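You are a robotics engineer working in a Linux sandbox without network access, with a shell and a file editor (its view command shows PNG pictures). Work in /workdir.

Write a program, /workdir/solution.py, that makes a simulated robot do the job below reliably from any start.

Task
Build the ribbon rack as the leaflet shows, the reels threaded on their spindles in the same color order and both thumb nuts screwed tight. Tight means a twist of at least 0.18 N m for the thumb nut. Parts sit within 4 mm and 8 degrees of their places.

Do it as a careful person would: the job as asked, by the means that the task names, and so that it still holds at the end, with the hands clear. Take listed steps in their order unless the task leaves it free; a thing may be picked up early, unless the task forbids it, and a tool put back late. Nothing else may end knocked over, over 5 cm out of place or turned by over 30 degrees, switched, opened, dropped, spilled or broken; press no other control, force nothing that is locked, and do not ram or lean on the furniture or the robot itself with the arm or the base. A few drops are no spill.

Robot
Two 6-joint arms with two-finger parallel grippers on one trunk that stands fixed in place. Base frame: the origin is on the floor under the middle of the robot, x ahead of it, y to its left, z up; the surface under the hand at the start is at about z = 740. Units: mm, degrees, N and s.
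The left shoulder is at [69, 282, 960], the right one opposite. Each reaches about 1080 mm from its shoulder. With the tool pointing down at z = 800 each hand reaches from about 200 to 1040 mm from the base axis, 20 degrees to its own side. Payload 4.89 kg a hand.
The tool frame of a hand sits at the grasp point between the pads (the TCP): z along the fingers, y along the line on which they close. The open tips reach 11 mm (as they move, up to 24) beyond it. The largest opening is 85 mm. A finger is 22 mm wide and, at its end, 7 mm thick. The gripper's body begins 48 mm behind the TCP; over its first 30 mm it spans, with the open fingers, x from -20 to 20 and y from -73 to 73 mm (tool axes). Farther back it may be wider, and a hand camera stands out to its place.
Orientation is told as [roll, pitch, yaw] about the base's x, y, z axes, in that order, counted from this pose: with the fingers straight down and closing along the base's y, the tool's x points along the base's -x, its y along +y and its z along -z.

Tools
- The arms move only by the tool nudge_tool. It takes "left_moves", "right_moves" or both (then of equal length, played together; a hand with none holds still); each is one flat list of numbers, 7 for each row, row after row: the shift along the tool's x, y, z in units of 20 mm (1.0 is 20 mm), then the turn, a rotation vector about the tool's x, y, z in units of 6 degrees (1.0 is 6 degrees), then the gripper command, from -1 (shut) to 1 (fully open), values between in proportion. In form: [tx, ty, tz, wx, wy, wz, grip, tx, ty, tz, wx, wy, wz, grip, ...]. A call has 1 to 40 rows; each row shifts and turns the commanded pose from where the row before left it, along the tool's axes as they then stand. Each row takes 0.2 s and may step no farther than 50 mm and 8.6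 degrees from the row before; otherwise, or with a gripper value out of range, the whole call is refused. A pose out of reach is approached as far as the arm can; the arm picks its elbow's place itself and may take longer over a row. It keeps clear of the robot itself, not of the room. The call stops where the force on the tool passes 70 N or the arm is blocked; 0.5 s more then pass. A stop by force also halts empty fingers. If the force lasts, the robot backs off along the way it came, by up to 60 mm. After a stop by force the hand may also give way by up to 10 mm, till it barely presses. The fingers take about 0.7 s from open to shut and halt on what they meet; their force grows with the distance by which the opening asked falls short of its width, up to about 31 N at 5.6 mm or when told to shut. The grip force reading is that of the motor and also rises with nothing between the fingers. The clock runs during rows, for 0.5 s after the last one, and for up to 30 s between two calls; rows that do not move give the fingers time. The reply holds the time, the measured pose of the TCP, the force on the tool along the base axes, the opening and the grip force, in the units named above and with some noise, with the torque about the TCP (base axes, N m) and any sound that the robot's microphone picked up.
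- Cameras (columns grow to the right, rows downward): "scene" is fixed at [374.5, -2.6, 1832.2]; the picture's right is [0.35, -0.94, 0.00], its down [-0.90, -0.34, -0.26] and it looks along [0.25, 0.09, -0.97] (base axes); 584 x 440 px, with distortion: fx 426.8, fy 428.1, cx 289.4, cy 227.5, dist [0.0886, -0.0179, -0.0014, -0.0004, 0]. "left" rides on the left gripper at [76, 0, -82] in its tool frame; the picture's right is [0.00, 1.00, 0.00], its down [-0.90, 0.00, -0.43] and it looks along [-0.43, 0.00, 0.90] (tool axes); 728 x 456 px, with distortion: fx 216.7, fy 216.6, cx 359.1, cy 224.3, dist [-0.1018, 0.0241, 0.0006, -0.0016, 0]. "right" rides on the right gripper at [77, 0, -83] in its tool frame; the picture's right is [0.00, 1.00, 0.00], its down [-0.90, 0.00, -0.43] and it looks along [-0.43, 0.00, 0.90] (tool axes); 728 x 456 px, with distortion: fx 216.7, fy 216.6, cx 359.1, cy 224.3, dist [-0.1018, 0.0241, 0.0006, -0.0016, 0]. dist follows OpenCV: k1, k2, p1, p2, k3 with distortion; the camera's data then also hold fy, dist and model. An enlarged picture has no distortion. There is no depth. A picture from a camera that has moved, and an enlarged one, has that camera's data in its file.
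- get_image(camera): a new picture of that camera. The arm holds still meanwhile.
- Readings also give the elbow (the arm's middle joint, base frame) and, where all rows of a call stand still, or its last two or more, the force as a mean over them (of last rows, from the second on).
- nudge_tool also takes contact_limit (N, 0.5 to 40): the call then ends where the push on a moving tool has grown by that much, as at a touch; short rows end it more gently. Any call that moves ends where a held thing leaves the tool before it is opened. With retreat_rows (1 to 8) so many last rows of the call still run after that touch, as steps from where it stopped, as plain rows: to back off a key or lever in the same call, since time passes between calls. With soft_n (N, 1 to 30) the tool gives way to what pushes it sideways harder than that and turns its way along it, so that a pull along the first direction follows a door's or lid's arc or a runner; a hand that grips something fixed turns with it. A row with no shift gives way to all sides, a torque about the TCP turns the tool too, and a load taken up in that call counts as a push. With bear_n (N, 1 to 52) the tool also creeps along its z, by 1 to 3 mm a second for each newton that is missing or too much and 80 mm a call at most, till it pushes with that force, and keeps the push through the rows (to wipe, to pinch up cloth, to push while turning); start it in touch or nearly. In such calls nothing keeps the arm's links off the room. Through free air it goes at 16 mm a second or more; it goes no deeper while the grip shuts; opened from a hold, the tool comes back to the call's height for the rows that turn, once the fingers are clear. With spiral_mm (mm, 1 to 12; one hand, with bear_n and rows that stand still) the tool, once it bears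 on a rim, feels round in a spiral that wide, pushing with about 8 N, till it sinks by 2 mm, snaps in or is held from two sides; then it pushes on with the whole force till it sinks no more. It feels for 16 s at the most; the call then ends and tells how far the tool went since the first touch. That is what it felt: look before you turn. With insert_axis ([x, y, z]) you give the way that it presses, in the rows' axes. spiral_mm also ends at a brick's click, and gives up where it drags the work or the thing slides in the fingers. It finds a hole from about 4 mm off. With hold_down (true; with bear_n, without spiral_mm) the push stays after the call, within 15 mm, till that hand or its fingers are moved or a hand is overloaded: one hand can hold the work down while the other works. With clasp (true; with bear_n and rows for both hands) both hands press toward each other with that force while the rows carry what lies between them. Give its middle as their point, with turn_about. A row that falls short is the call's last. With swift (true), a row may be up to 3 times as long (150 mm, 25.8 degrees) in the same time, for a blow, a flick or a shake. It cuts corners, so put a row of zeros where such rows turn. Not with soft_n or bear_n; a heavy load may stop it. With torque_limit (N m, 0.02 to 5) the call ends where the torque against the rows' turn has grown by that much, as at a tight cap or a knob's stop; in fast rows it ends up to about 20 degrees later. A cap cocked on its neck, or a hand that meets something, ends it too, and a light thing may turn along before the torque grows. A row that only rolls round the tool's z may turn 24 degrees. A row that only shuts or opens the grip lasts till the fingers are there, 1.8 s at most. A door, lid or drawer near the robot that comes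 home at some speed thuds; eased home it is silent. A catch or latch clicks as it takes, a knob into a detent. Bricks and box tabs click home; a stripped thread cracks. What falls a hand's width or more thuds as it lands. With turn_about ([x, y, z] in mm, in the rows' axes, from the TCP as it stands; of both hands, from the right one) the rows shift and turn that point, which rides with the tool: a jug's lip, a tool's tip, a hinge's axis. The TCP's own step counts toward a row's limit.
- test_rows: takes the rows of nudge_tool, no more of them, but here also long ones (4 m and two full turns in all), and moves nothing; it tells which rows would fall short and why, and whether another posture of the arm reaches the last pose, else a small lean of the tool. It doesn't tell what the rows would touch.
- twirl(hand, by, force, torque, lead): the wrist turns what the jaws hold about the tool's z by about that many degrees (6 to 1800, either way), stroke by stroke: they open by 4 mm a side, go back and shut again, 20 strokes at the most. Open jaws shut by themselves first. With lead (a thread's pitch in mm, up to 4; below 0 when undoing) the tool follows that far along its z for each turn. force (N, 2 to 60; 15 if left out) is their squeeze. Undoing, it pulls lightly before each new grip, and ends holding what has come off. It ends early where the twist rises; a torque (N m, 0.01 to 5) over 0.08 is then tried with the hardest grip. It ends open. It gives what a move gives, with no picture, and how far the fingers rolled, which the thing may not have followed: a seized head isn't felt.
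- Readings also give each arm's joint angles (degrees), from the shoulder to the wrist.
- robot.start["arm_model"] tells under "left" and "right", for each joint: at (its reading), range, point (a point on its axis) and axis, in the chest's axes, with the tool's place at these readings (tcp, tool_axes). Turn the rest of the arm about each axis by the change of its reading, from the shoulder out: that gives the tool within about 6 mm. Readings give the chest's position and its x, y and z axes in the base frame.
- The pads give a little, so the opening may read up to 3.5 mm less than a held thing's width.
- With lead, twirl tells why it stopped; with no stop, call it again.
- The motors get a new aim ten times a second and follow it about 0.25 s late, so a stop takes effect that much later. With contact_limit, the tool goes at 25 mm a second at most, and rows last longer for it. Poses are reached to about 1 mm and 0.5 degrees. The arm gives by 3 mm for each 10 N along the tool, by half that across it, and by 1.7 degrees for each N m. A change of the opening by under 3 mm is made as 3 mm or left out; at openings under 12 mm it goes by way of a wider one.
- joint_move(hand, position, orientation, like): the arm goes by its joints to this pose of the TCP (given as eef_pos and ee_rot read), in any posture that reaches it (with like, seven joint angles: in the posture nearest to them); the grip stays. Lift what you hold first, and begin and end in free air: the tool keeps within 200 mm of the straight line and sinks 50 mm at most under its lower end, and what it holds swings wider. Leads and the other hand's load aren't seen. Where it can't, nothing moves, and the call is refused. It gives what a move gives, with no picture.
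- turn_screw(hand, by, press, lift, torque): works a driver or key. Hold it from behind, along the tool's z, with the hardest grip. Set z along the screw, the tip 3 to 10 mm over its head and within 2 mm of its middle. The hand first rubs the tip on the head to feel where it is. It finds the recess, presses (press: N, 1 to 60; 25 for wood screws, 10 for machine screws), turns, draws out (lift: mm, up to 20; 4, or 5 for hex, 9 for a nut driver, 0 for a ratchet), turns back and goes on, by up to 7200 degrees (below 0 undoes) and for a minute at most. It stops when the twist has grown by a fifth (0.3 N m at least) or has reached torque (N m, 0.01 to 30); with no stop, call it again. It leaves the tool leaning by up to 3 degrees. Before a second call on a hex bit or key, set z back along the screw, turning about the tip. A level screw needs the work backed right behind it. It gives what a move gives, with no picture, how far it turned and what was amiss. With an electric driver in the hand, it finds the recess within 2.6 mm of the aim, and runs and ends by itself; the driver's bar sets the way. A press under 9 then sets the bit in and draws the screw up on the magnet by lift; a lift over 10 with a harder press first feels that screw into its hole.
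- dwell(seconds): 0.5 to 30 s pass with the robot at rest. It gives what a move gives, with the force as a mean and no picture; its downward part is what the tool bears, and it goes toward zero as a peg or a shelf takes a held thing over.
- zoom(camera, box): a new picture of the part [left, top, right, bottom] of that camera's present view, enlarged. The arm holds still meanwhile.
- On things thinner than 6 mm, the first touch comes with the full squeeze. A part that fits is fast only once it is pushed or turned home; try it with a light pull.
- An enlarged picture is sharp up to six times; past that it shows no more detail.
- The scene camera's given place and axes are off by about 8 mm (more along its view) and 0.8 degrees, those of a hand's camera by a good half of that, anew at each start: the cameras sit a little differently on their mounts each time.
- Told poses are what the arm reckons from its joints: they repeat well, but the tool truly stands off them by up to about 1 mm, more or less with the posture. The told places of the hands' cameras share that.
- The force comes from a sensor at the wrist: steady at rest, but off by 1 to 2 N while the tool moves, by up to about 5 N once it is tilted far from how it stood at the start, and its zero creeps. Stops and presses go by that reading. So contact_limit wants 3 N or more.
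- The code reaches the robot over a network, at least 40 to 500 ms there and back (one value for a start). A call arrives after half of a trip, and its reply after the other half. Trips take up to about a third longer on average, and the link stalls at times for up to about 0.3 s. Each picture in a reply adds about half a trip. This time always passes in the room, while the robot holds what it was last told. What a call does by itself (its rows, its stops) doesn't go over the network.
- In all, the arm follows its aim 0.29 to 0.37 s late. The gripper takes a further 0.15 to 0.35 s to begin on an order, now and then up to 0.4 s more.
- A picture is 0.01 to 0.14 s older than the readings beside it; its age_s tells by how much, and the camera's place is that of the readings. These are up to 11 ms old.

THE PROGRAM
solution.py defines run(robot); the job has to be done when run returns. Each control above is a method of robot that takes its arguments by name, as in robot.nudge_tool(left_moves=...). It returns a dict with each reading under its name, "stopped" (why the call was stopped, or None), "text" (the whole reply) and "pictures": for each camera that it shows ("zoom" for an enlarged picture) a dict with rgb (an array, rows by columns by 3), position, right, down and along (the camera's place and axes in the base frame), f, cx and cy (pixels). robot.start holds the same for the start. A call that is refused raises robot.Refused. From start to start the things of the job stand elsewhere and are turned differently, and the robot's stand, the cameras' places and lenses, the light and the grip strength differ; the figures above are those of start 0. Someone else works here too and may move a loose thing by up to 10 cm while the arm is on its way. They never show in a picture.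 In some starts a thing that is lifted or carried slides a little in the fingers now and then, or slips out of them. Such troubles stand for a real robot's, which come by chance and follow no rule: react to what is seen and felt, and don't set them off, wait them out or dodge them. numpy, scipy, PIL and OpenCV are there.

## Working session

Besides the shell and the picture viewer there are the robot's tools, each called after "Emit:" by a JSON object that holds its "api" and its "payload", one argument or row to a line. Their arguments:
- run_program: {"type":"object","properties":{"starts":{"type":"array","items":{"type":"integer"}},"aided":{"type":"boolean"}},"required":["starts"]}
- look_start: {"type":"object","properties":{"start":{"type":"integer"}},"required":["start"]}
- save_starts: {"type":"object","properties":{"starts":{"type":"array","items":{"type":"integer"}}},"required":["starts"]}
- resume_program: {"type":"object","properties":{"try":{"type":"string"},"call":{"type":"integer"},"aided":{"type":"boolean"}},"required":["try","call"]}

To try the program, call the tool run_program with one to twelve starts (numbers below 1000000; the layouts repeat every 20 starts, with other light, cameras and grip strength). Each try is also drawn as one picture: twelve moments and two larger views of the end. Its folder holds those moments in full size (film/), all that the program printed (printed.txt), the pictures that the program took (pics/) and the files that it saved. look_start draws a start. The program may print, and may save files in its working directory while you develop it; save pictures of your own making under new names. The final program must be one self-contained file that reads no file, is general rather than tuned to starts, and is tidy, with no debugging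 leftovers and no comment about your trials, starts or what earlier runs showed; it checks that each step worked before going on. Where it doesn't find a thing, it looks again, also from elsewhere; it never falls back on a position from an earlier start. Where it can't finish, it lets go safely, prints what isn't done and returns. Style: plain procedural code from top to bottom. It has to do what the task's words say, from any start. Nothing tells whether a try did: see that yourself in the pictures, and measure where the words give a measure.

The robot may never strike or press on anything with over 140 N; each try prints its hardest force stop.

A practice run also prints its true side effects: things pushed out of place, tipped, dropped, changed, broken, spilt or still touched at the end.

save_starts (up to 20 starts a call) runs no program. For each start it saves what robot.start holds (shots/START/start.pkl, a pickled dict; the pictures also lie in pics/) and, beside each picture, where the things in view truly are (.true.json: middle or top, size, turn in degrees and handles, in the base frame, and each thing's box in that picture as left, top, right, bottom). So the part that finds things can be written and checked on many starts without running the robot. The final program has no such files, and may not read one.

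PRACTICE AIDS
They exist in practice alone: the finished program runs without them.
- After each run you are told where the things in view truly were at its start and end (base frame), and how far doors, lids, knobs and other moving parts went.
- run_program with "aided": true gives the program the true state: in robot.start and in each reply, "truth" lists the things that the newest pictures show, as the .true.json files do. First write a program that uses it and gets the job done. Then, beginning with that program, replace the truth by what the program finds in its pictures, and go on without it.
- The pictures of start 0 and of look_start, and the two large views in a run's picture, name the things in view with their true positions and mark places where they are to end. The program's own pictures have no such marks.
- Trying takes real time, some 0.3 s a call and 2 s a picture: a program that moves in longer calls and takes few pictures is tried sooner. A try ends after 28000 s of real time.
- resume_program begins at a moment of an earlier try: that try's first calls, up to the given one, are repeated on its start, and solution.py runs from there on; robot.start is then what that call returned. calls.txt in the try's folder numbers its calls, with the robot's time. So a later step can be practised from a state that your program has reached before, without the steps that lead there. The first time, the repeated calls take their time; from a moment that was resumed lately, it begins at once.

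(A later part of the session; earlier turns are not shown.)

```bash
cd /workdir; cat src/60_handling.py
```

```text
# ---------------------------------------------------------------- picking and placing

def grip_pose(kind, roll, yaw, pitch, end=1):
    """The tool's pose in the frame of a part that it grips."""
    width, _, (x, y, z) = GRIPS[kind][roll]
    return frame((end * x, y, z), (roll, 0, 0)) @ hand_pose((0, 0, 0), yaw, pitch) @ shift(z=-tip_depth(width))


def gets_to(hand, places, grip):
    """Whether the hand can bring a part in this grip to one of the places, if there are any."""
    return not places or any(reachable(hand, place @ grip, shift(z=50) @ place @ grip) for place in places)


def spare_grips(kind, roll):
    """Grips (cost, pose) anywhere along a part and at any lean, good enough to move it to a free spot."""
    width, _, (_, y, z) = GRIPS[kind][roll]
    yaws = (0, 180) if kind in SPARE_SPOTS else range(0, 360, 30)
    leans = min(24, 500 / (width + 8)) * np.linspace(-1, 1, 5)
    grips = []
    for x, yaw, pitch, lean in product(SPARE_SPOTS.get(kind, [0]), yaws, (-20, 0, 20), leans):
        tips = hand_pose((0, 0, (width / 2 + 10) * np.radians(abs(lean))), yaw, pitch) @ spin(x=lean)
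        grips.append(((abs(x) + abs(pitch) + 2 * abs(lean)) / 20,
                      frame((x, y, z), (roll, 0, 0)) @ tips @ shift(z=-tip_depth(width))))
    return grips


def fingertips(pose, opening):
    return apply(pose, [(0, side * (opening / 2 + 4), tip_depth(opening)) for side in (-1, 1)])


def choose_grip(hand, thing, grips, opening):
    """Of the grips (cost, pose in the thing's frame) a handy one or None, and the room that the fingers have in it."""
    options, gripper = [(np.inf, None, -np.inf)], gripper_points(opening)
    for cost, grip in grips:
        pose = thing["pose"] @ grip
        if reachable(hand, pose, shift(z=60) @ pose):
            points, tips = apply(pose, gripper), fingertips(pose, opening)
            blocked = sum(np.linalg.norm(tips - tip, axis=1).min() < 12 for tip in world["blocked"])
            room = min(room_at(points, thing), 8) - 3 * blocked
            sunk = world["mat"] + 1 - points[:, 2].min()
            if sunk > 0:
                cost += 8 * over_mat(thing["views"][0], points[points[:, 2] < world["mat"] + 4]) + max(sunk - 8, 0)
            cost += wrist_roll(hand, pose) / 60 + 6 * abs(pose[2, 1]) - room - 2 * min(room, 0)
            options.append((cost, grip, room))
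    return min(options, key=lambda option: option[0])[1:]


def grasp(hand, thing, roll, grip, leeway=0.0):
    """Shuts the fingers on a thing and checks that they hold it; a round thing gets its x along the pads."""
    width, opening, _ = GRIPS[thing["kind"]][roll]
    set_opening(hand, 0)
    if not max(width - 4.5 - leeway, 1.5) < read_gap(hand) < width + 2.5 + leeway:
        set_opening(hand, opening)
        raise Setback(f"the fingers missed the {thing['kind']}")
    if not SHAPES[thing["kind"]]["free"][5]:
        grip = spin(z=-yaw_of(grip @ spin(y=180))) @ grip
    world["held"][hand] = dict(thing, roll=roll, grip=inverse(grip), gap=read_gap(hand), setbacks=0)


def pick(hand, thing, grips, roll=0):
    """Takes a thing that has been examined, and lifts it; one that is hemmed in is only moved to a free spot."""
    kind, shape = thing["kind"], SHAPES[thing["kind"]]
    width, opening, spot = GRIPS[kind][roll]
    thing["score"] -= 0.1
    grip, room = choose_grip(hand, thing, grips, opening)
    hemmed_in = room < -3 and not in_holder(thing) and not on_rim(thing)
    if hemmed_in:
        grip, _ = choose_grip(hand, thing, spare_grips(kind, roll), opening)
    if grip is None or in_rack(apply(thing["pose"] @ grip, gripper_points(opening)), 5):
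        world["tried"].append(middle_of(thing))
        raise Setback(f"the {kind} is out of the {hand} hand's reach")
    up = (thing["pose"] @ spin(x=roll))[:3, 2]
    hull = apply(thing["pose"], hull_points(shape))
    depth = (hull @ up).max() - apply(thing["pose"], spot) @ up
    world["opening"][hand] = min(opening + 20 * (room > 3), 85)
    travel(hand, frame((depth + 24) * up) @ thing["pose"] @ grip, world["mat"] + 135)
    near = close_up(hand, hull, 6)
    blockers = rack_parts() + world["holders"] + pieces(kind, thing["pose"], thing["reels"])[1:]
    pose, _ = fit(thing["views"] + [near], shape, thing["pose"], thing["spread"], 4, blockers)
    if fit([near], shape, pose, (0.7, 0.7, 0.3, 0, 0, 0), 2, blockers)[1] < 0.5:
        raise Setback(f"the {kind} is no longer where it was")
    floor = np.clip(apply(pose, hull_points(shape))[:, 2].min(), world["mat"] - 8, world["mat"])
    sunk = floor + 0.8 - apply(pose @ grip, gripper_points(width))[:, 2].min()
    grip = inverse(pose) @ shift(z=max(sunk, 0)) @ pose @ grip
    goal = world["aim"][hand] @ inverse(near["tool"]) @ pose @ grip
    world["opening"][hand] = opening
    move(hand, frame((depth + 8) * up) @ goal)
    short = feel(hand, goal, 6)
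    if short > max(0.3 * depth, 2.5):
        world["blocked"] += list(fingertips(goal, opening))
        raise Setback(f"the fingers met something on the way to the {kind}")
    if short:
        move(hand, shift(z=1.2) @ world["aim"][hand])
    grasp(hand, dict(thing, pose=pose), roll, inverse(pose) @ read_pose(hand), 8 * hemmed_in)
    forget(thing)
    world.update(blocked=[], tried=[], fallen=[])
    if in_holder(thing):
        world["holders"].append((HOLDERS[kind], pose))
    move(hand, shift(z=30) @ world["aim"][hand], step=12)
    if hemmed_in:
        put_down(hand)
        raise Setback(f"the {kind} was hemmed in")


def fit_held(views, part, pose, spread, reach, blockers):
    """Fits a held part, and the reels that may slide along it. Returns share, pose, reels and their shares."""
    free = np.flatnonzero(SHAPES[part["kind"]]["free"])

    def unpack(q):
        six = np.zeros(6)
        six[free] = q[:len(free)]
        reels = {colour: x + slid for (colour, x), slid in zip(part["reels"].items(), q[len(free):])}
        return pose @ frame(six[:3], six[3:]), reels

    q, hits = solve(lambda q: [(view, *piece) for view in views for piece in pieces(part["kind"], *unpack(q))],
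                    [*spread[free]] + [1.5] * len(part["reels"]), reach, blockers)
    count = 1 + len(part["reels"])
    shares = {colour: np.concatenate(hits[k::count] + [[0.6]]).mean() for k, colour in enumerate(part["reels"], 1)}
    return (np.concatenate(hits).mean(), *unpack(q), shares)


def measure_held(hand, both=False):
    """Finds how the held part sits in the fingers now, with one camera or both. Returns the part's pose."""
    part = world["held"][hand]
    hull = np.vstack([apply(pose, hull_points(shape)) for shape, pose in held_parts(hand)])
    views = [close_up(camera, hull, 8) for camera in (hand, OTHER[hand])[:1 + both]]
    tool, depth = views[0]["tool"], -GRIPS[part["kind"]][0][2][2]
    trials = [(0, 2, 0.15, 0), (0, 4, 1, 0.04), (0, 9, 3, 0.06)]
    trials += [(slid, 6, 2, 0.08) for slid in (*range(9, depth, 7), -9)]
    best = (0.55, None)
    for slid, reach, loose, doubt in trials[both:]:
        if best[0] < 0.88 - doubt:
            give = (2.5 * loose, 1, 2.5 * loose, 3 if part["kind"] == "hoop" else 0.7, 3 * loose, 1)
            share, *result = fit_held(views, part, tool @ shift(z=slid) @ part["grip"], in_own_axes(part["grip"], give),
                                      reach, views[0]["blockers"] + held_parts(OTHER[hand]))
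            best = max(best, (share - doubt, (loose, *result)), key=lambda trial: trial[0])
    if not best[1]:
        raise Setback(f"the {part['kind']} cannot be made out in the fingers")
    loose, pose, _, part["seen"] = best[1]
    if part["kind"] == "reel":
        part["misfit"] = ribbon_misfit(views, pose)
    if loose >= 1:
        part["grip"] = inverse(tool) @ pose
    return pose


def line_up(hand, target, tolerance, both=False):
    """Brings the held part to the target pose, by what the cameras show. Returns the pose that it has then."""
    part = world["held"][hand]
    hull = hull_points(SHAPES[part["kind"]])
    move(hand, target @ inverse(part["grip"]), step=20, turn=7)
    for attempt in range(4):
        pose = measure_held(hand, both)
        error = apply(target, hull) - apply(pose, hull)
        if attempt == 3 or np.all(np.abs(error) < tolerance):
            return pose
        goal = target @ inverse(pose) @ world["aim"][hand]
        move(hand, shift(z=3) @ goal, goal, step=10)


def lower(hand, pose, seat, limit=5.0):
    """Lowers the held part from its pose till it rests. Returns how far over the seat it came to rest."""
    start = read_pose(hand)[2, 3]
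    drop = pose[2, 3] - seat[2, 3]
    feel(hand, shift(z=-drop - 2.5) @ world["aim"][hand], limit, 1.3)
    return drop - (start - read_pose(hand)[2, 3])


def let_go(hand, rise=45.0):
    """Opens the fingers round the held part and draws them straight back."""
    part, world["held"][hand] = world["held"][hand], None
    set_opening(hand, GRIPS[part["kind"]][part["roll"]][1])
    move(hand, world["aim"][hand] @ shift(z=-rise), step=15)


def feel_round(hand, width):
    """Bears on the rim that the held part has caught on and feels round for the way in. Returns how far it sank."""
    start = read_pose(hand)
    play(hand, [world["aim"][hand]] * 2, bear_n=4, spiral_mm=width, insert_axis=(-start[2, :3]).tolist())
    return start[2, 3] - read_pose(hand)[2, 3]


def insert(hand, seat, hover, tolerance=(0.7, 0.6, 1.5)):
    """Lowers the held part into its seat from so high above it, and feels round for the way in where it catches."""
    for width in (2, 3):
        high = lower(hand, line_up(hand, shift(z=hover) @ seat, tolerance), seat)
        if high >= 4:
            high -= feel_round(hand, width)
        if high < 4:
            return
        move(hand, shift(z=hover - high + 2) @ world["aim"][hand], step=10)
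    raise Setback(f"the {world['held'][hand]['kind']} does not go home")


def carry(hand, target):
    """Carries the held part over the rack to above the target."""
    part = world["held"][hand]
    hang = read_pose(hand)[2, 3] - min(apply(pose, hull_points(shape))[:, 2].min() for shape, pose in held_parts(hand))
    make_room(hand, target[:3, 3])
    travel(hand, target @ inverse(part["grip"]), world["mat"] + 112 + max(hang, 25), step=30)


def facing(hand, place, turns):
    """Of a place's equal attitudes (turns), the one that suits the hand with the part as it is held."""
    grip = inverse(world["held"][hand]["grip"])
    options = [place @ turn for turn in turns if gets_to(hand, [place @ turn], grip)]
    if not options:
        raise Setback(f"the {hand} hand does not reach the place")
    return min(options, key=lambda pose: wrist_roll(hand, pose @ grip))


def gauge(hand):
    """Measures the held part with both cameras, the other hand's looking at its flank."""
    other = OTHER[hand]
    pose = facing(hand, frame(world["base"][:3, 3] + (-120, 0, 135)), EITHER_WAY)
    carry(hand, pose)
    travel(other, viewpoint(other, pose[:3, 3], 290, 0, 8, 8, (-50 * SIGN[other], 0, 0)), world["mat"] + 200, step=30)
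    measure_held(hand, both=True)
    park(other)


def put_down(hand):
    """Lays the held part on a free spot of the mat; one that stood on its rim is tilted, so that it settles flat."""
    part = world["held"][hand]
    spots = [world["base"][:3, 3] + (x, SIGN[hand] * y, -22) for x in range(-130, 40, 20) for y in range(190, 380, 20)]
    spot = max(spots, key=lambda spot: min(room_at(spot[None] + (0, 0, 10), None), 95))
    attitude = hand_pose((0, 0, 0), 0, 40) @ part["grip"] if on_rim(part) else spin(x=-part["roll"])
    rest = facing(hand, frame(spot), [turn @ attitude for turn in ANY_WAY])
    hull = np.vstack([apply(pose, hull_points(shape)) for shape, pose in pieces(part["kind"], rest, part["reels"])])
    rest = shift(z=world["mat"] - hull[:, 2].min()) @ rest
    carry(hand, shift(z=110) @ rest)
    feel(hand, shift(z=-12) @ rest @ inverse(part["grip"]), 5)
    let_go(hand)
    world["things"].append(dict(part, pose=rest, views=[], score=1.0))
    world["offered"].clear()


def lay_flat(hand, thing):
    """Takes a reel or a nut that stands on its rim across that rim, and lays it down, its top up if it can."""
    pose = thing["pose"]
    thing["pose"] = pose @ spin(z=np.degrees(np.arctan2(-pose[2, 0], pose[2, 1])))
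    grips = [((pitch + abs(lean)) / 10, spin(z=lean) @ grip_pose(thing["kind"], -90, yaw, pitch))
             for yaw in (90, 270) for pitch in (-25, -12, 0) for lean in range(-24, 25, 12)]
    pick(hand, thing, [(cost + 4 * (thing["kind"] == "nut" and grip[2, 0] < 0), grip) for cost, grip in grips], -90)
    put_down(hand)
```

```bash
cd /workdir; cat src/70_steps.py src/90_run.py
```

```text
# ---------------------------------------------------------------- the leaflet's steps

def ways_of(kind):
    return ANY_WAY if kind == "nut" else EITHER_WAY


def grips_for(hand, kind, roll, places, yaws):
    """Grips (cost, pose) on a part that let the hand bring it to its place, the upright ones at the least cost."""
    pitches = (0,) if kind == "nut" and not roll else (0, -8, 8, -16, 16, -24, 24)
    grips = [(abs(pitch) / 3, grip_pose(kind, roll, yaw, pitch, end))
             for yaw in yaws for pitch in pitches for end in ((1, -1) if roll else (1,))]
    return [(cost, grip) for cost, grip in grips if roll or gets_to(hand, places, grip)]


def passing_place(giver, grips):
    """A pose of the giver's part at which the other hand can take it, and that hand's grip."""
    taker, part, options = OTHER[giver], world["held"][giver], []
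    for ahead, yaw, (cost, grip) in product((-120, -190), range(0, 360, 15), grips):
        pose = frame(world["base"][:3, 3] + (ahead, 0, 185), (0, 0, yaw)) @ spin(x=-part["roll"] / 2)
        tools = {giver: pose @ inverse(part["grip"]), taker: pose @ grip}
        if all(reachable(hand, tool) and SIGN[hand] * tool[1, 2] < -0.45 for hand, tool in tools.items()):
            cost += sum(wrist_roll(hand, tool) / 60 + 4 * SIGN[hand] * tool[1, 2] - 3 * min(tool[2, 0], 0)
                        for hand, tool in tools.items())
            options.append((cost - ahead / 100, pose, grip))
    for _, pose, grip in sorted(options, key=lambda option: option[0])[:40]:
        if (can_follow(giver, *route(giver, pose @ inverse(part["grip"]), world["mat"] + 160))
                and can_follow(taker, *route(taker, pose @ grip @ shift(z=-95), world["mat"] + 200), pose @ grip)):
            return pose, grip
    raise Setback(f"the {part['kind']} cannot be passed to the {taker} hand")


def hand_over(giver, places):
    """Passes a part that is held by its flank or its underside to the other hand, which grips it by its top."""
    taker, part = OTHER[giver], world["held"][giver]
    kind = part["kind"]
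    yaws = (90, 270) if kind == "nut" else (0, 180)
    if SIGN[giver] * world["aim"][giver][1, 3] < 150:
        park(giver)
    park(taker)
    pose, grip = passing_place(giver, grips_for(taker, kind, 0, places, yaws) or grips_for(taker, kind, 0, [], yaws))
    carry(giver, pose)
    world["opening"][taker] = GRIPS[kind][0][1] + 8
    travel(taker, pose @ grip @ shift(z=-85), world["mat"] + 200, step=30)
    goal = line_up(giver, pose, 4, both=True) @ grip
    world["way out"][taker] = goal @ shift(z=-75)
    move(taker, goal @ shift(z=-60), step=15)
    if feel(taker, goal, 6) > 3:
        raise Setback(f"the {taker} hand does not get round the {kind}")
    grasp(taker, part, 0, grip)
    del world["way out"][taker]
    let_go(giver, 90)
    park(giver)
    return taker


def handiest(point, place):
    """The hand on the point's side, unless it has to stretch farther to bring a thing from there to the place."""
    poses = [hand_pose(spot + (0, 0, 60)) for spot in (point, place[:3, 3])]
    return min(HANDS, key=lambda hand: max(700, *(stretch(hand, pose) for pose in poses)) - SIGN[hand] * point[1] / 20)


def fetch(kind, place):
    """Has a hand hold such a part by its top, in a way that lets it reach the place. Returns the hand."""
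    places = [world["base"] @ place @ turn for turn in ways_of(kind)]
    hand = next((hand for hand in HANDS if world["held"][hand]), None)
    if not hand:
        hand, thing = locate(kind, None, lambda point: handiest(point, places[0]))
        if thing["pose"][2, 1] < -0.7:
            thing["pose"] = thing["pose"] @ spin(z=180)
        roll = max(GRIPS[kind], key=lambda roll: (thing["pose"] @ spin(x=roll))[2, 2])
        yaws = range(0, 360, 15) if kind == "nut" else (0, 180)
        pick(hand, thing, grips_for(hand, kind, roll, places, yaws) or grips_for(hand, kind, roll, [], yaws), roll)
    if world["held"][hand]["roll"]:
        return hand_over(hand, places)
    if kind == "hoop" or world["held"][hand]["setbacks"]:
        gauge(hand)
    return hand


def sight_part(hand, kind, place, spread, reels, blockers):
    """Looks from two sides at a part that should be at this place in the rack. Returns it as a thing."""
    pose = world["base"] @ place
    part = {"kind": kind, "reels": reels, "views": [], "spread": np.array(spread)}
    hull = np.vstack([apply(where, hull_points(shape)) for shape, where in pieces(kind, pose, reels)])
    outward = np.sign(place[1, 3]) if abs(place[1, 3]) > 20 else 0
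    for pitch, across in ((5, 50 * outward), (-20, -25 * outward)):
        point = pose[:3, 3] + across * world["base"][:3, 1]
        look = viewpoint(hand, point, 175, yaw_of(world["base"]), pitch, 0 if world["held"][hand] else 8)
        travel(hand, look, world["mat"] + 145, step=30)
        part["views"].append(close_up(hand, hull, 8))
    fits = [(doubt, fit_held(part["views"], part, shift(z=rise * spread[2]) @ pose, loose * part["spread"], 3 * loose,
                             blockers + held_parts(hand)))
            for rise, loose, doubt in ((0, 1, 0), (2.7, 1, 0.04), (0, 2.5, 0.08))]
    _, (share, pose, reels, _) = max(fits, key=lambda trial: trial[1][0] - trial[0])
    return dict(part, pose=pose, reels=reels, score=share, misfit=None)


def remeasure(hand, side, kind):
    """The pose in the base's frame that a side has now, as the side itself or its stud shows it."""
    _, place, _ = world["built"][f"{side} side"]
    blockers = [(shape, pose) for shape, pose in rack_parts() if shape is not SHAPES["side"]]
    part = sight_part(hand, kind, place, (1, 0.6, 0.2, 0.5, 0.1, 0.4), {}, blockers)
    if part["score"] < 0.45:
        raise Setback(f"the {side} side is not seen in its place")
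    return inverse(world["base"]) @ part["pose"]


def sits(part, place):
    """Whether a part is at this place in the rack, well within what the task allows."""
    seat = world["base"] @ place
    return (np.linalg.norm(middle_of(part) - middle_of(dict(part, pose=seat))) < 3.2
            and np.linalg.norm(turn_of(inverse(seat) @ part["pose"])) < 6)


def sign_off(hand, name, kind, place, reels, least=0.6):
    """Checks that a part just put in sits in its place, and notes it as built; if not, takes it up again."""
    part = sight_part(hand, kind, place, (1.2, 0.8, 1.5, 1.5, 1.2, 0.7), reels, rack_parts())
    # An outline that is found well below the place is that of the part underneath.
    if part["score"] < least or (part["pose"] - world["base"] @ place)[2, 3] < -3:
        world["things"].append(dict(part, views=[], score=1.0))
        raise Setback(f"the {name} is not seen in its place")
    if not sits(part, place):
        find_base(hand)
    if not sits(part, place):
        pick(hand, part, grips_for(hand, kind, 0, [], (0, 180)))
        raise Setback(f"the {name} does not sit in its place")
    world["built"][name] = (kind, place, part["reels"])


def landed(name):
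    """Whether a part that left the fingers over its place sits there, though that try failed."""
    hand, *part = world["offered"].pop(name, [None])
    if not hand or world["held"][hand]:
        return False
    find_base(hand)
    sign_off(hand, name, *part, least=0.76)
    return True


def fit_bar(name, kind, place, hover):
    """Puts a side, a keeper strip or the hoop in its place."""
    if landed(name):
        return
    hand = fetch(kind, place)
    world["offered"][name] = (hand, kind, place, {})
    find_base(hand)
    if kind == "side":
        measure_held(hand)
    if kind == "keeper":
        place = remeasure(hand, name.split()[0], "side") @ KEEPER_PLACE
    seat = facing(hand, world["base"] @ place, EITHER_WAY)
    carry(hand, shift(z=hover + 12) @ seat)
    insert(hand, seat, hover)
    let_go(hand, 60)
    sign_off(hand, name, kind, place, {})


def fit_side(side):
    fit_bar(f"{side} side", "side", SIDE_PLACES[side], 22)


def fit_keeper(side):
    fit_bar(f"{side} keeper", "keeper", SIDE_PLACES[side] @ KEEPER_PLACE, 23)


def fit_hoop():
    fit_bar("hoop", "hoop", HOOP_PLACE, 27)


def push_reel_on(goals, outer):
    """Pushes the reel in the right hand over the spindle's tip, along it and, if it is the outer one, home."""
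    try:
        if feel("right", goals[0], 6, 2) or feel("right", goals[1], 7, 4) > 1.5:
            raise Setback("the reel does not go onto the spindle")
        if outer and feel("right", goals[2], 4, 1.3) > 5.5:
            raise Setback("the reel does not go home")
    except Setback:
        if world["held"]["right"]:
            raise


def threading_place(grip):
    """Where to hold the spindle for a reel in this grip, and the right hand's pose to look at it from."""
    pitch = np.degrees(np.arcsin(-inverse(grip)[0, 2]))
    for yaw in (60, 80, 100, 45):
        station = frame(world["base"][:3, 3] + (-110, 50, 173 - 4 * pitch), (0, 0, yaw))
        poses = [station @ OUTWARD @ shift(*spot) @ inverse(grip)
                 for spot in ((50 - 1.5 * pitch, -85, 155), (0, 0, 135), (0, 0, 40))]
        if can_follow("right", *poses):
            return station, poses[0]
    raise Setback("the right hand cannot bring the reel to the spindle")


def thread_reel(colour, end, outer):
    """Threads a reel onto this end (1 or -1) of the spindle in the left hand."""
    spindle = world["held"]["left"]
    if not world["held"]["right"]:
        _, thing = locate("reel", colour, lambda point: "right")
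        pick("right", thing, [((15 - pitch) / 8, grip_pose("reel", 0, yaw, pitch))
                              for yaw in range(0, 360, 15) for pitch in (15, 7, 0, -10)])
    reel = world["held"]["right"]
    station, lookout = threading_place(reel["grip"])
    level = station @ spin(z=0 if end < 0 else 180)
    travel("right", lookout, world["mat"] + 130, step=35)
    axis = line_up("left", level, 3, both=True) @ inverse(level) @ station @ OUTWARD
    move("right", axis @ shift(z=125) @ inverse(reel["grip"]), step=20)
    now = measure_held("right")
    if reel["misfit"] and min(reel["misfit"], key=reel["misfit"].get) != colour:
        move("right", lookout, step=25)
        put_down("right")
        raise Setback(f"the reel in the hand is not {colour}")
    bias = world["aim"]["right"] @ reel["grip"] @ inverse(now)
    clear, near, *goals = [bias @ axis @ shift(z=z) @ inverse(reel["grip"])
                           for z in (125, 113, 95, 63 if outer else 43, 55)]
    world["way out"]["right"] = clear
    move("right", near, step=10)
    push_reel_on(goals, outer)
    world["held"]["right"] = None
    spindle["reels"] = {name: x if x * end < 0 else end * 25 for name, x in spindle["reels"].items()}
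    spindle["reels"][colour] = end * (47 if outer else 32)
    set_opening("right", 72)
    move("right", clear, lookout, step=25)
    del world["way out"]["right"]
    measure_held("left", both=True)
    move("right", hand_pose(lookout[:3, 3] + (0, -60, 0)))
    if spindle["seen"][colour] < 0.6:
        del spindle["reels"][colour]
        raise Setback(f"the {colour} reel did not stay on the spindle")


def fit_spindle(row):
    """Takes a spindle by its collar in the left hand, threads its four reels and lays it in the sides' slots."""
    name = f"{row} spindle"
    left_outer, left_inner, right_inner, right_outer = COLOUR_ORDER[row]
    if landed(name):
        return
    if not world["held"]["left"]:
        _, thing = locate("spindle", None, lambda point: "left")
        pick("left", thing, [(0, grip_pose("spindle", 0, yaw, 0)) for yaw in (0, 180)])
        carry("left", facing("left", frame(world["base"][:3, 3] + (-110, 250, 113)), EITHER_WAY))
    for colour, end, outer in ((left_inner, 1, False), (left_outer, 1, True),
                               (right_inner, -1, False), (right_outer, -1, True)):
        if colour not in threaded():
            thread_reel(colour, end, outer)
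    spindle = world["held"]["left"]
    world["offered"][name] = ("left", "spindle", SPINDLE_PLACES[row], spindle["reels"])
    find_base("left", 90)
    place = world["base"] @ SPINDLE_PLACES[row]
    seat = next((place @ spin(x=lean) for lean in range(0, -40, -4)
                 if gets_to("left", [shift(z=12) @ place @ spin(x=lean)], inverse(spindle["grip"]))), place)
    carry("left", shift(z=62) @ seat)
    insert("left", seat, 54, (0.7, 0.9, 2.5))
    let_go("left", 70)
    sign_off("left", name, "spindle", SPINDLE_PLACES[row], spindle["reels"])


def roll_nut(hand, centre, roll):
    """Turns the held nut about its centre, bearing lightly on it, till the wrist has this roll."""
    turn = roll - arm_state(hand, world["aim"][hand])[3]
    yaws = 8 * np.sign(turn) * np.arange(abs(turn) // 8 + 1)
    play(hand, [about(centre, (0, 0, yaw)) @ world["aim"][hand] for yaw in yaws], bear_n=3)


def start_nut(side):
    """Sets a thumb nut on the side's stud, turns it back till it sinks onto it, and on till its thread has taken."""
    hand = fetch("nut", SIDE_PLACES[side] @ NUT_PLACE)
    find_base(hand)
    place = frame((remeasure(hand, side, "stud") @ NUT_PLACE)[:3, 3])
    seat = facing(hand, world["base"] @ place, ANY_WAY)
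    carry(hand, shift(z=26) @ seat)
    world["started"][side] = (hand, place)
    pose = line_up(hand, shift(z=15) @ seat, (0.7, 0.7, 1.5))
    start = read_pose(hand)
    if lower(hand, pose, shift(z=6) @ seat, 3) > 2.5:
        feel_round(hand, 2.5)
    centre = (pose + read_pose(hand) - start)[:3, 3]
    roll_nut(hand, centre, 135)
    # The nut may creep in the pads as it turns, so the camera tells how far it has sunk.
    if (measure_held(hand) - seat)[2, 3] > 8.5:
        raise Setback("the nut does not sink onto the stud")
    world["held"][hand] = None
    roll_nut(hand, centre, -135)
    set_opening(hand, 35)


def sight_nut(side):
    """Checks that there is a nut on the side's stud. Returns how far over its seat it is."""
    hand, place = world["started"][side]
    nut = sight_part(hand, "nut", place, (1.5, 1.5, 1.2, 1.5, 1.5, 0), {}, rack_parts())
    if nut["score"] < 0.72:
        del world["started"][side]
        raise Setback(f"the {side} nut is not on the stud")
    x, y, height = (inverse(world["base"]) @ nut["pose"] - place)[:3, 3]
    world["started"][side] = (hand, shift(x, y) @ place)
    return height


def fit_nut(side):
    """Screws a thumb nut down on the side's keeper strip, till the wrist feels it tight."""
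    if side in world["started"] and not any(world["held"].values()):
        sight_nut(side)
    else:
        start_nut(side)
    hand, place = world["started"][side]
    spot = apply(world["base"] @ place @ grip_pose("nut", 0, 0, 0), (0, 0, -2))
    if np.linalg.norm(world["aim"][hand][:3, 3] - spot) > 15:
        around = hand_pose(spot, arm_state(hand, hand_pose(spot))[0])
        world["opening"][hand] = 38
        travel(hand, shift(z=25) @ around, world["mat"] + 145)
        feel(hand, around, 6)
    for _ in range(5):
        aim = world["aim"][hand]
        move(hand, hand_pose((*aim[:2, 3], spot[2]), yaw_of(aim @ spin(y=180))))
        report = command("twirl", hand=hand, by=1800, torque=TIGHTENING, lead=1.0)["text"]
        world["aim"][hand], world["opening"][hand] = read_pose(hand), max(read_gap(hand), 38)
        if "stopped" in report:
            break
    set_opening(hand, world["opening"][hand])
    move(hand, shift(z=45) @ world["aim"][hand], step=15)
    if sight_nut(side) > 3 or "torque asked for" not in report:
        raise Setback(f"the {side} nut is not tight")
    world["built"][f"{side} nut"] = ("nut", place, {})


def prepare():
    """Finds the base, calibrates both cameras on it and surveys the table."""
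    base = spot_base()
    world["fence"] = base[1, 3] - ELBOW_ROOM
    for hand in ("right", "left"):
        park(OTHER[hand])
        world["base"] = base = calibrate(hand, base)
        world["mat"] = base[2, 3] - 22
        colour = colour_at(take_picture(hand), base, np.vstack([circle(r, -22)[8:29] for r in (125, 137, 150)]))
        world["mat colour"][hand] = np.log(colour + 5)
        for spot in FIRST_SPOTS[hand]:
            survey(hand, spot, STANCES, as_delivered=True)


# ---------------------------------------------------------------- the job

def back_off():
    """Takes both hands up, clear of the things."""
    for hand in ("right", "left"):
        if not world["held"][hand]:
            set_opening(hand, max(world["opening"][hand], 35))
        if hand in world["way out"]:
            move(hand, world["way out"].pop(hand), step=10)
        if world["aim"][hand][2, 3] < world["mat"] + 130:
            move(hand, at_height(hand, world["aim"][hand], world["mat"] + 135), step=15)


def persist(step, *arguments):
    """Does a step, and again after each setback while there is headway. Returns the last setback if it fails."""
    failures = []
    while True:
        world["retrying"] = bool(failures)
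        try:
            if failures:
                back_off()
            for hand, part in world["held"].items():
                if part and (on_rim(part) or part["setbacks"] == 2 and part["kind"] != "spindle"):
                    put_down(hand)
            return step(*arguments)
        except Setback as setback:
            for part in filter(None, world["held"].values()):
                part["setbacks"] += 1
            failures += [len(threaded())] * setback.weight
            if failures.count(failures[-1]) > PATIENCE:
                return setback


def clear_away():
    """Lays down what the hands still hold, and takes them away from the rack."""
    for hand in ("right", "left"):
        if world["held"][hand]:
            put_down(hand)
        park(hand)


def run(robot):
    """Does the leaflet's steps in their order; where one cannot be done, it lets go and tells what is left."""
    begin(robot)
    world.update({"mat": MAT_HEIGHT, "mat colour": {}, "things": [], "holders": [], "built": {}, "offered": {},
                  "started": {}, "blocked": [], "tried": [], "fallen": [], "way out": {},
                  "held": {hand: None for hand in HANDS}})
    steps = [("finding the kit", prepare),
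             ("the right side", fit_side, "right"), ("the left side", fit_side, "left"),
             ("the back spindle", fit_spindle, "back"), ("the front spindle", fit_spindle, "front"),
             ("the right keeper strip", fit_keeper, "right"), ("the left keeper strip", fit_keeper, "left"),
             ("the right thumb nut", fit_nut, "right"), ("the left thumb nut", fit_nut, "left"),
             ("the guide hoop", fit_hoop)]
    for done, (_, *step) in enumerate(steps):
        setback = persist(*step)
        if setback:
            print(f"Stopped, as {setback}. Not done: {', '.join(name for name, *_ in steps[done:])}.")
            persist(back_off)
            break
    else:
        print("The ribbon rack is built.")
    persist(clear_away)
```

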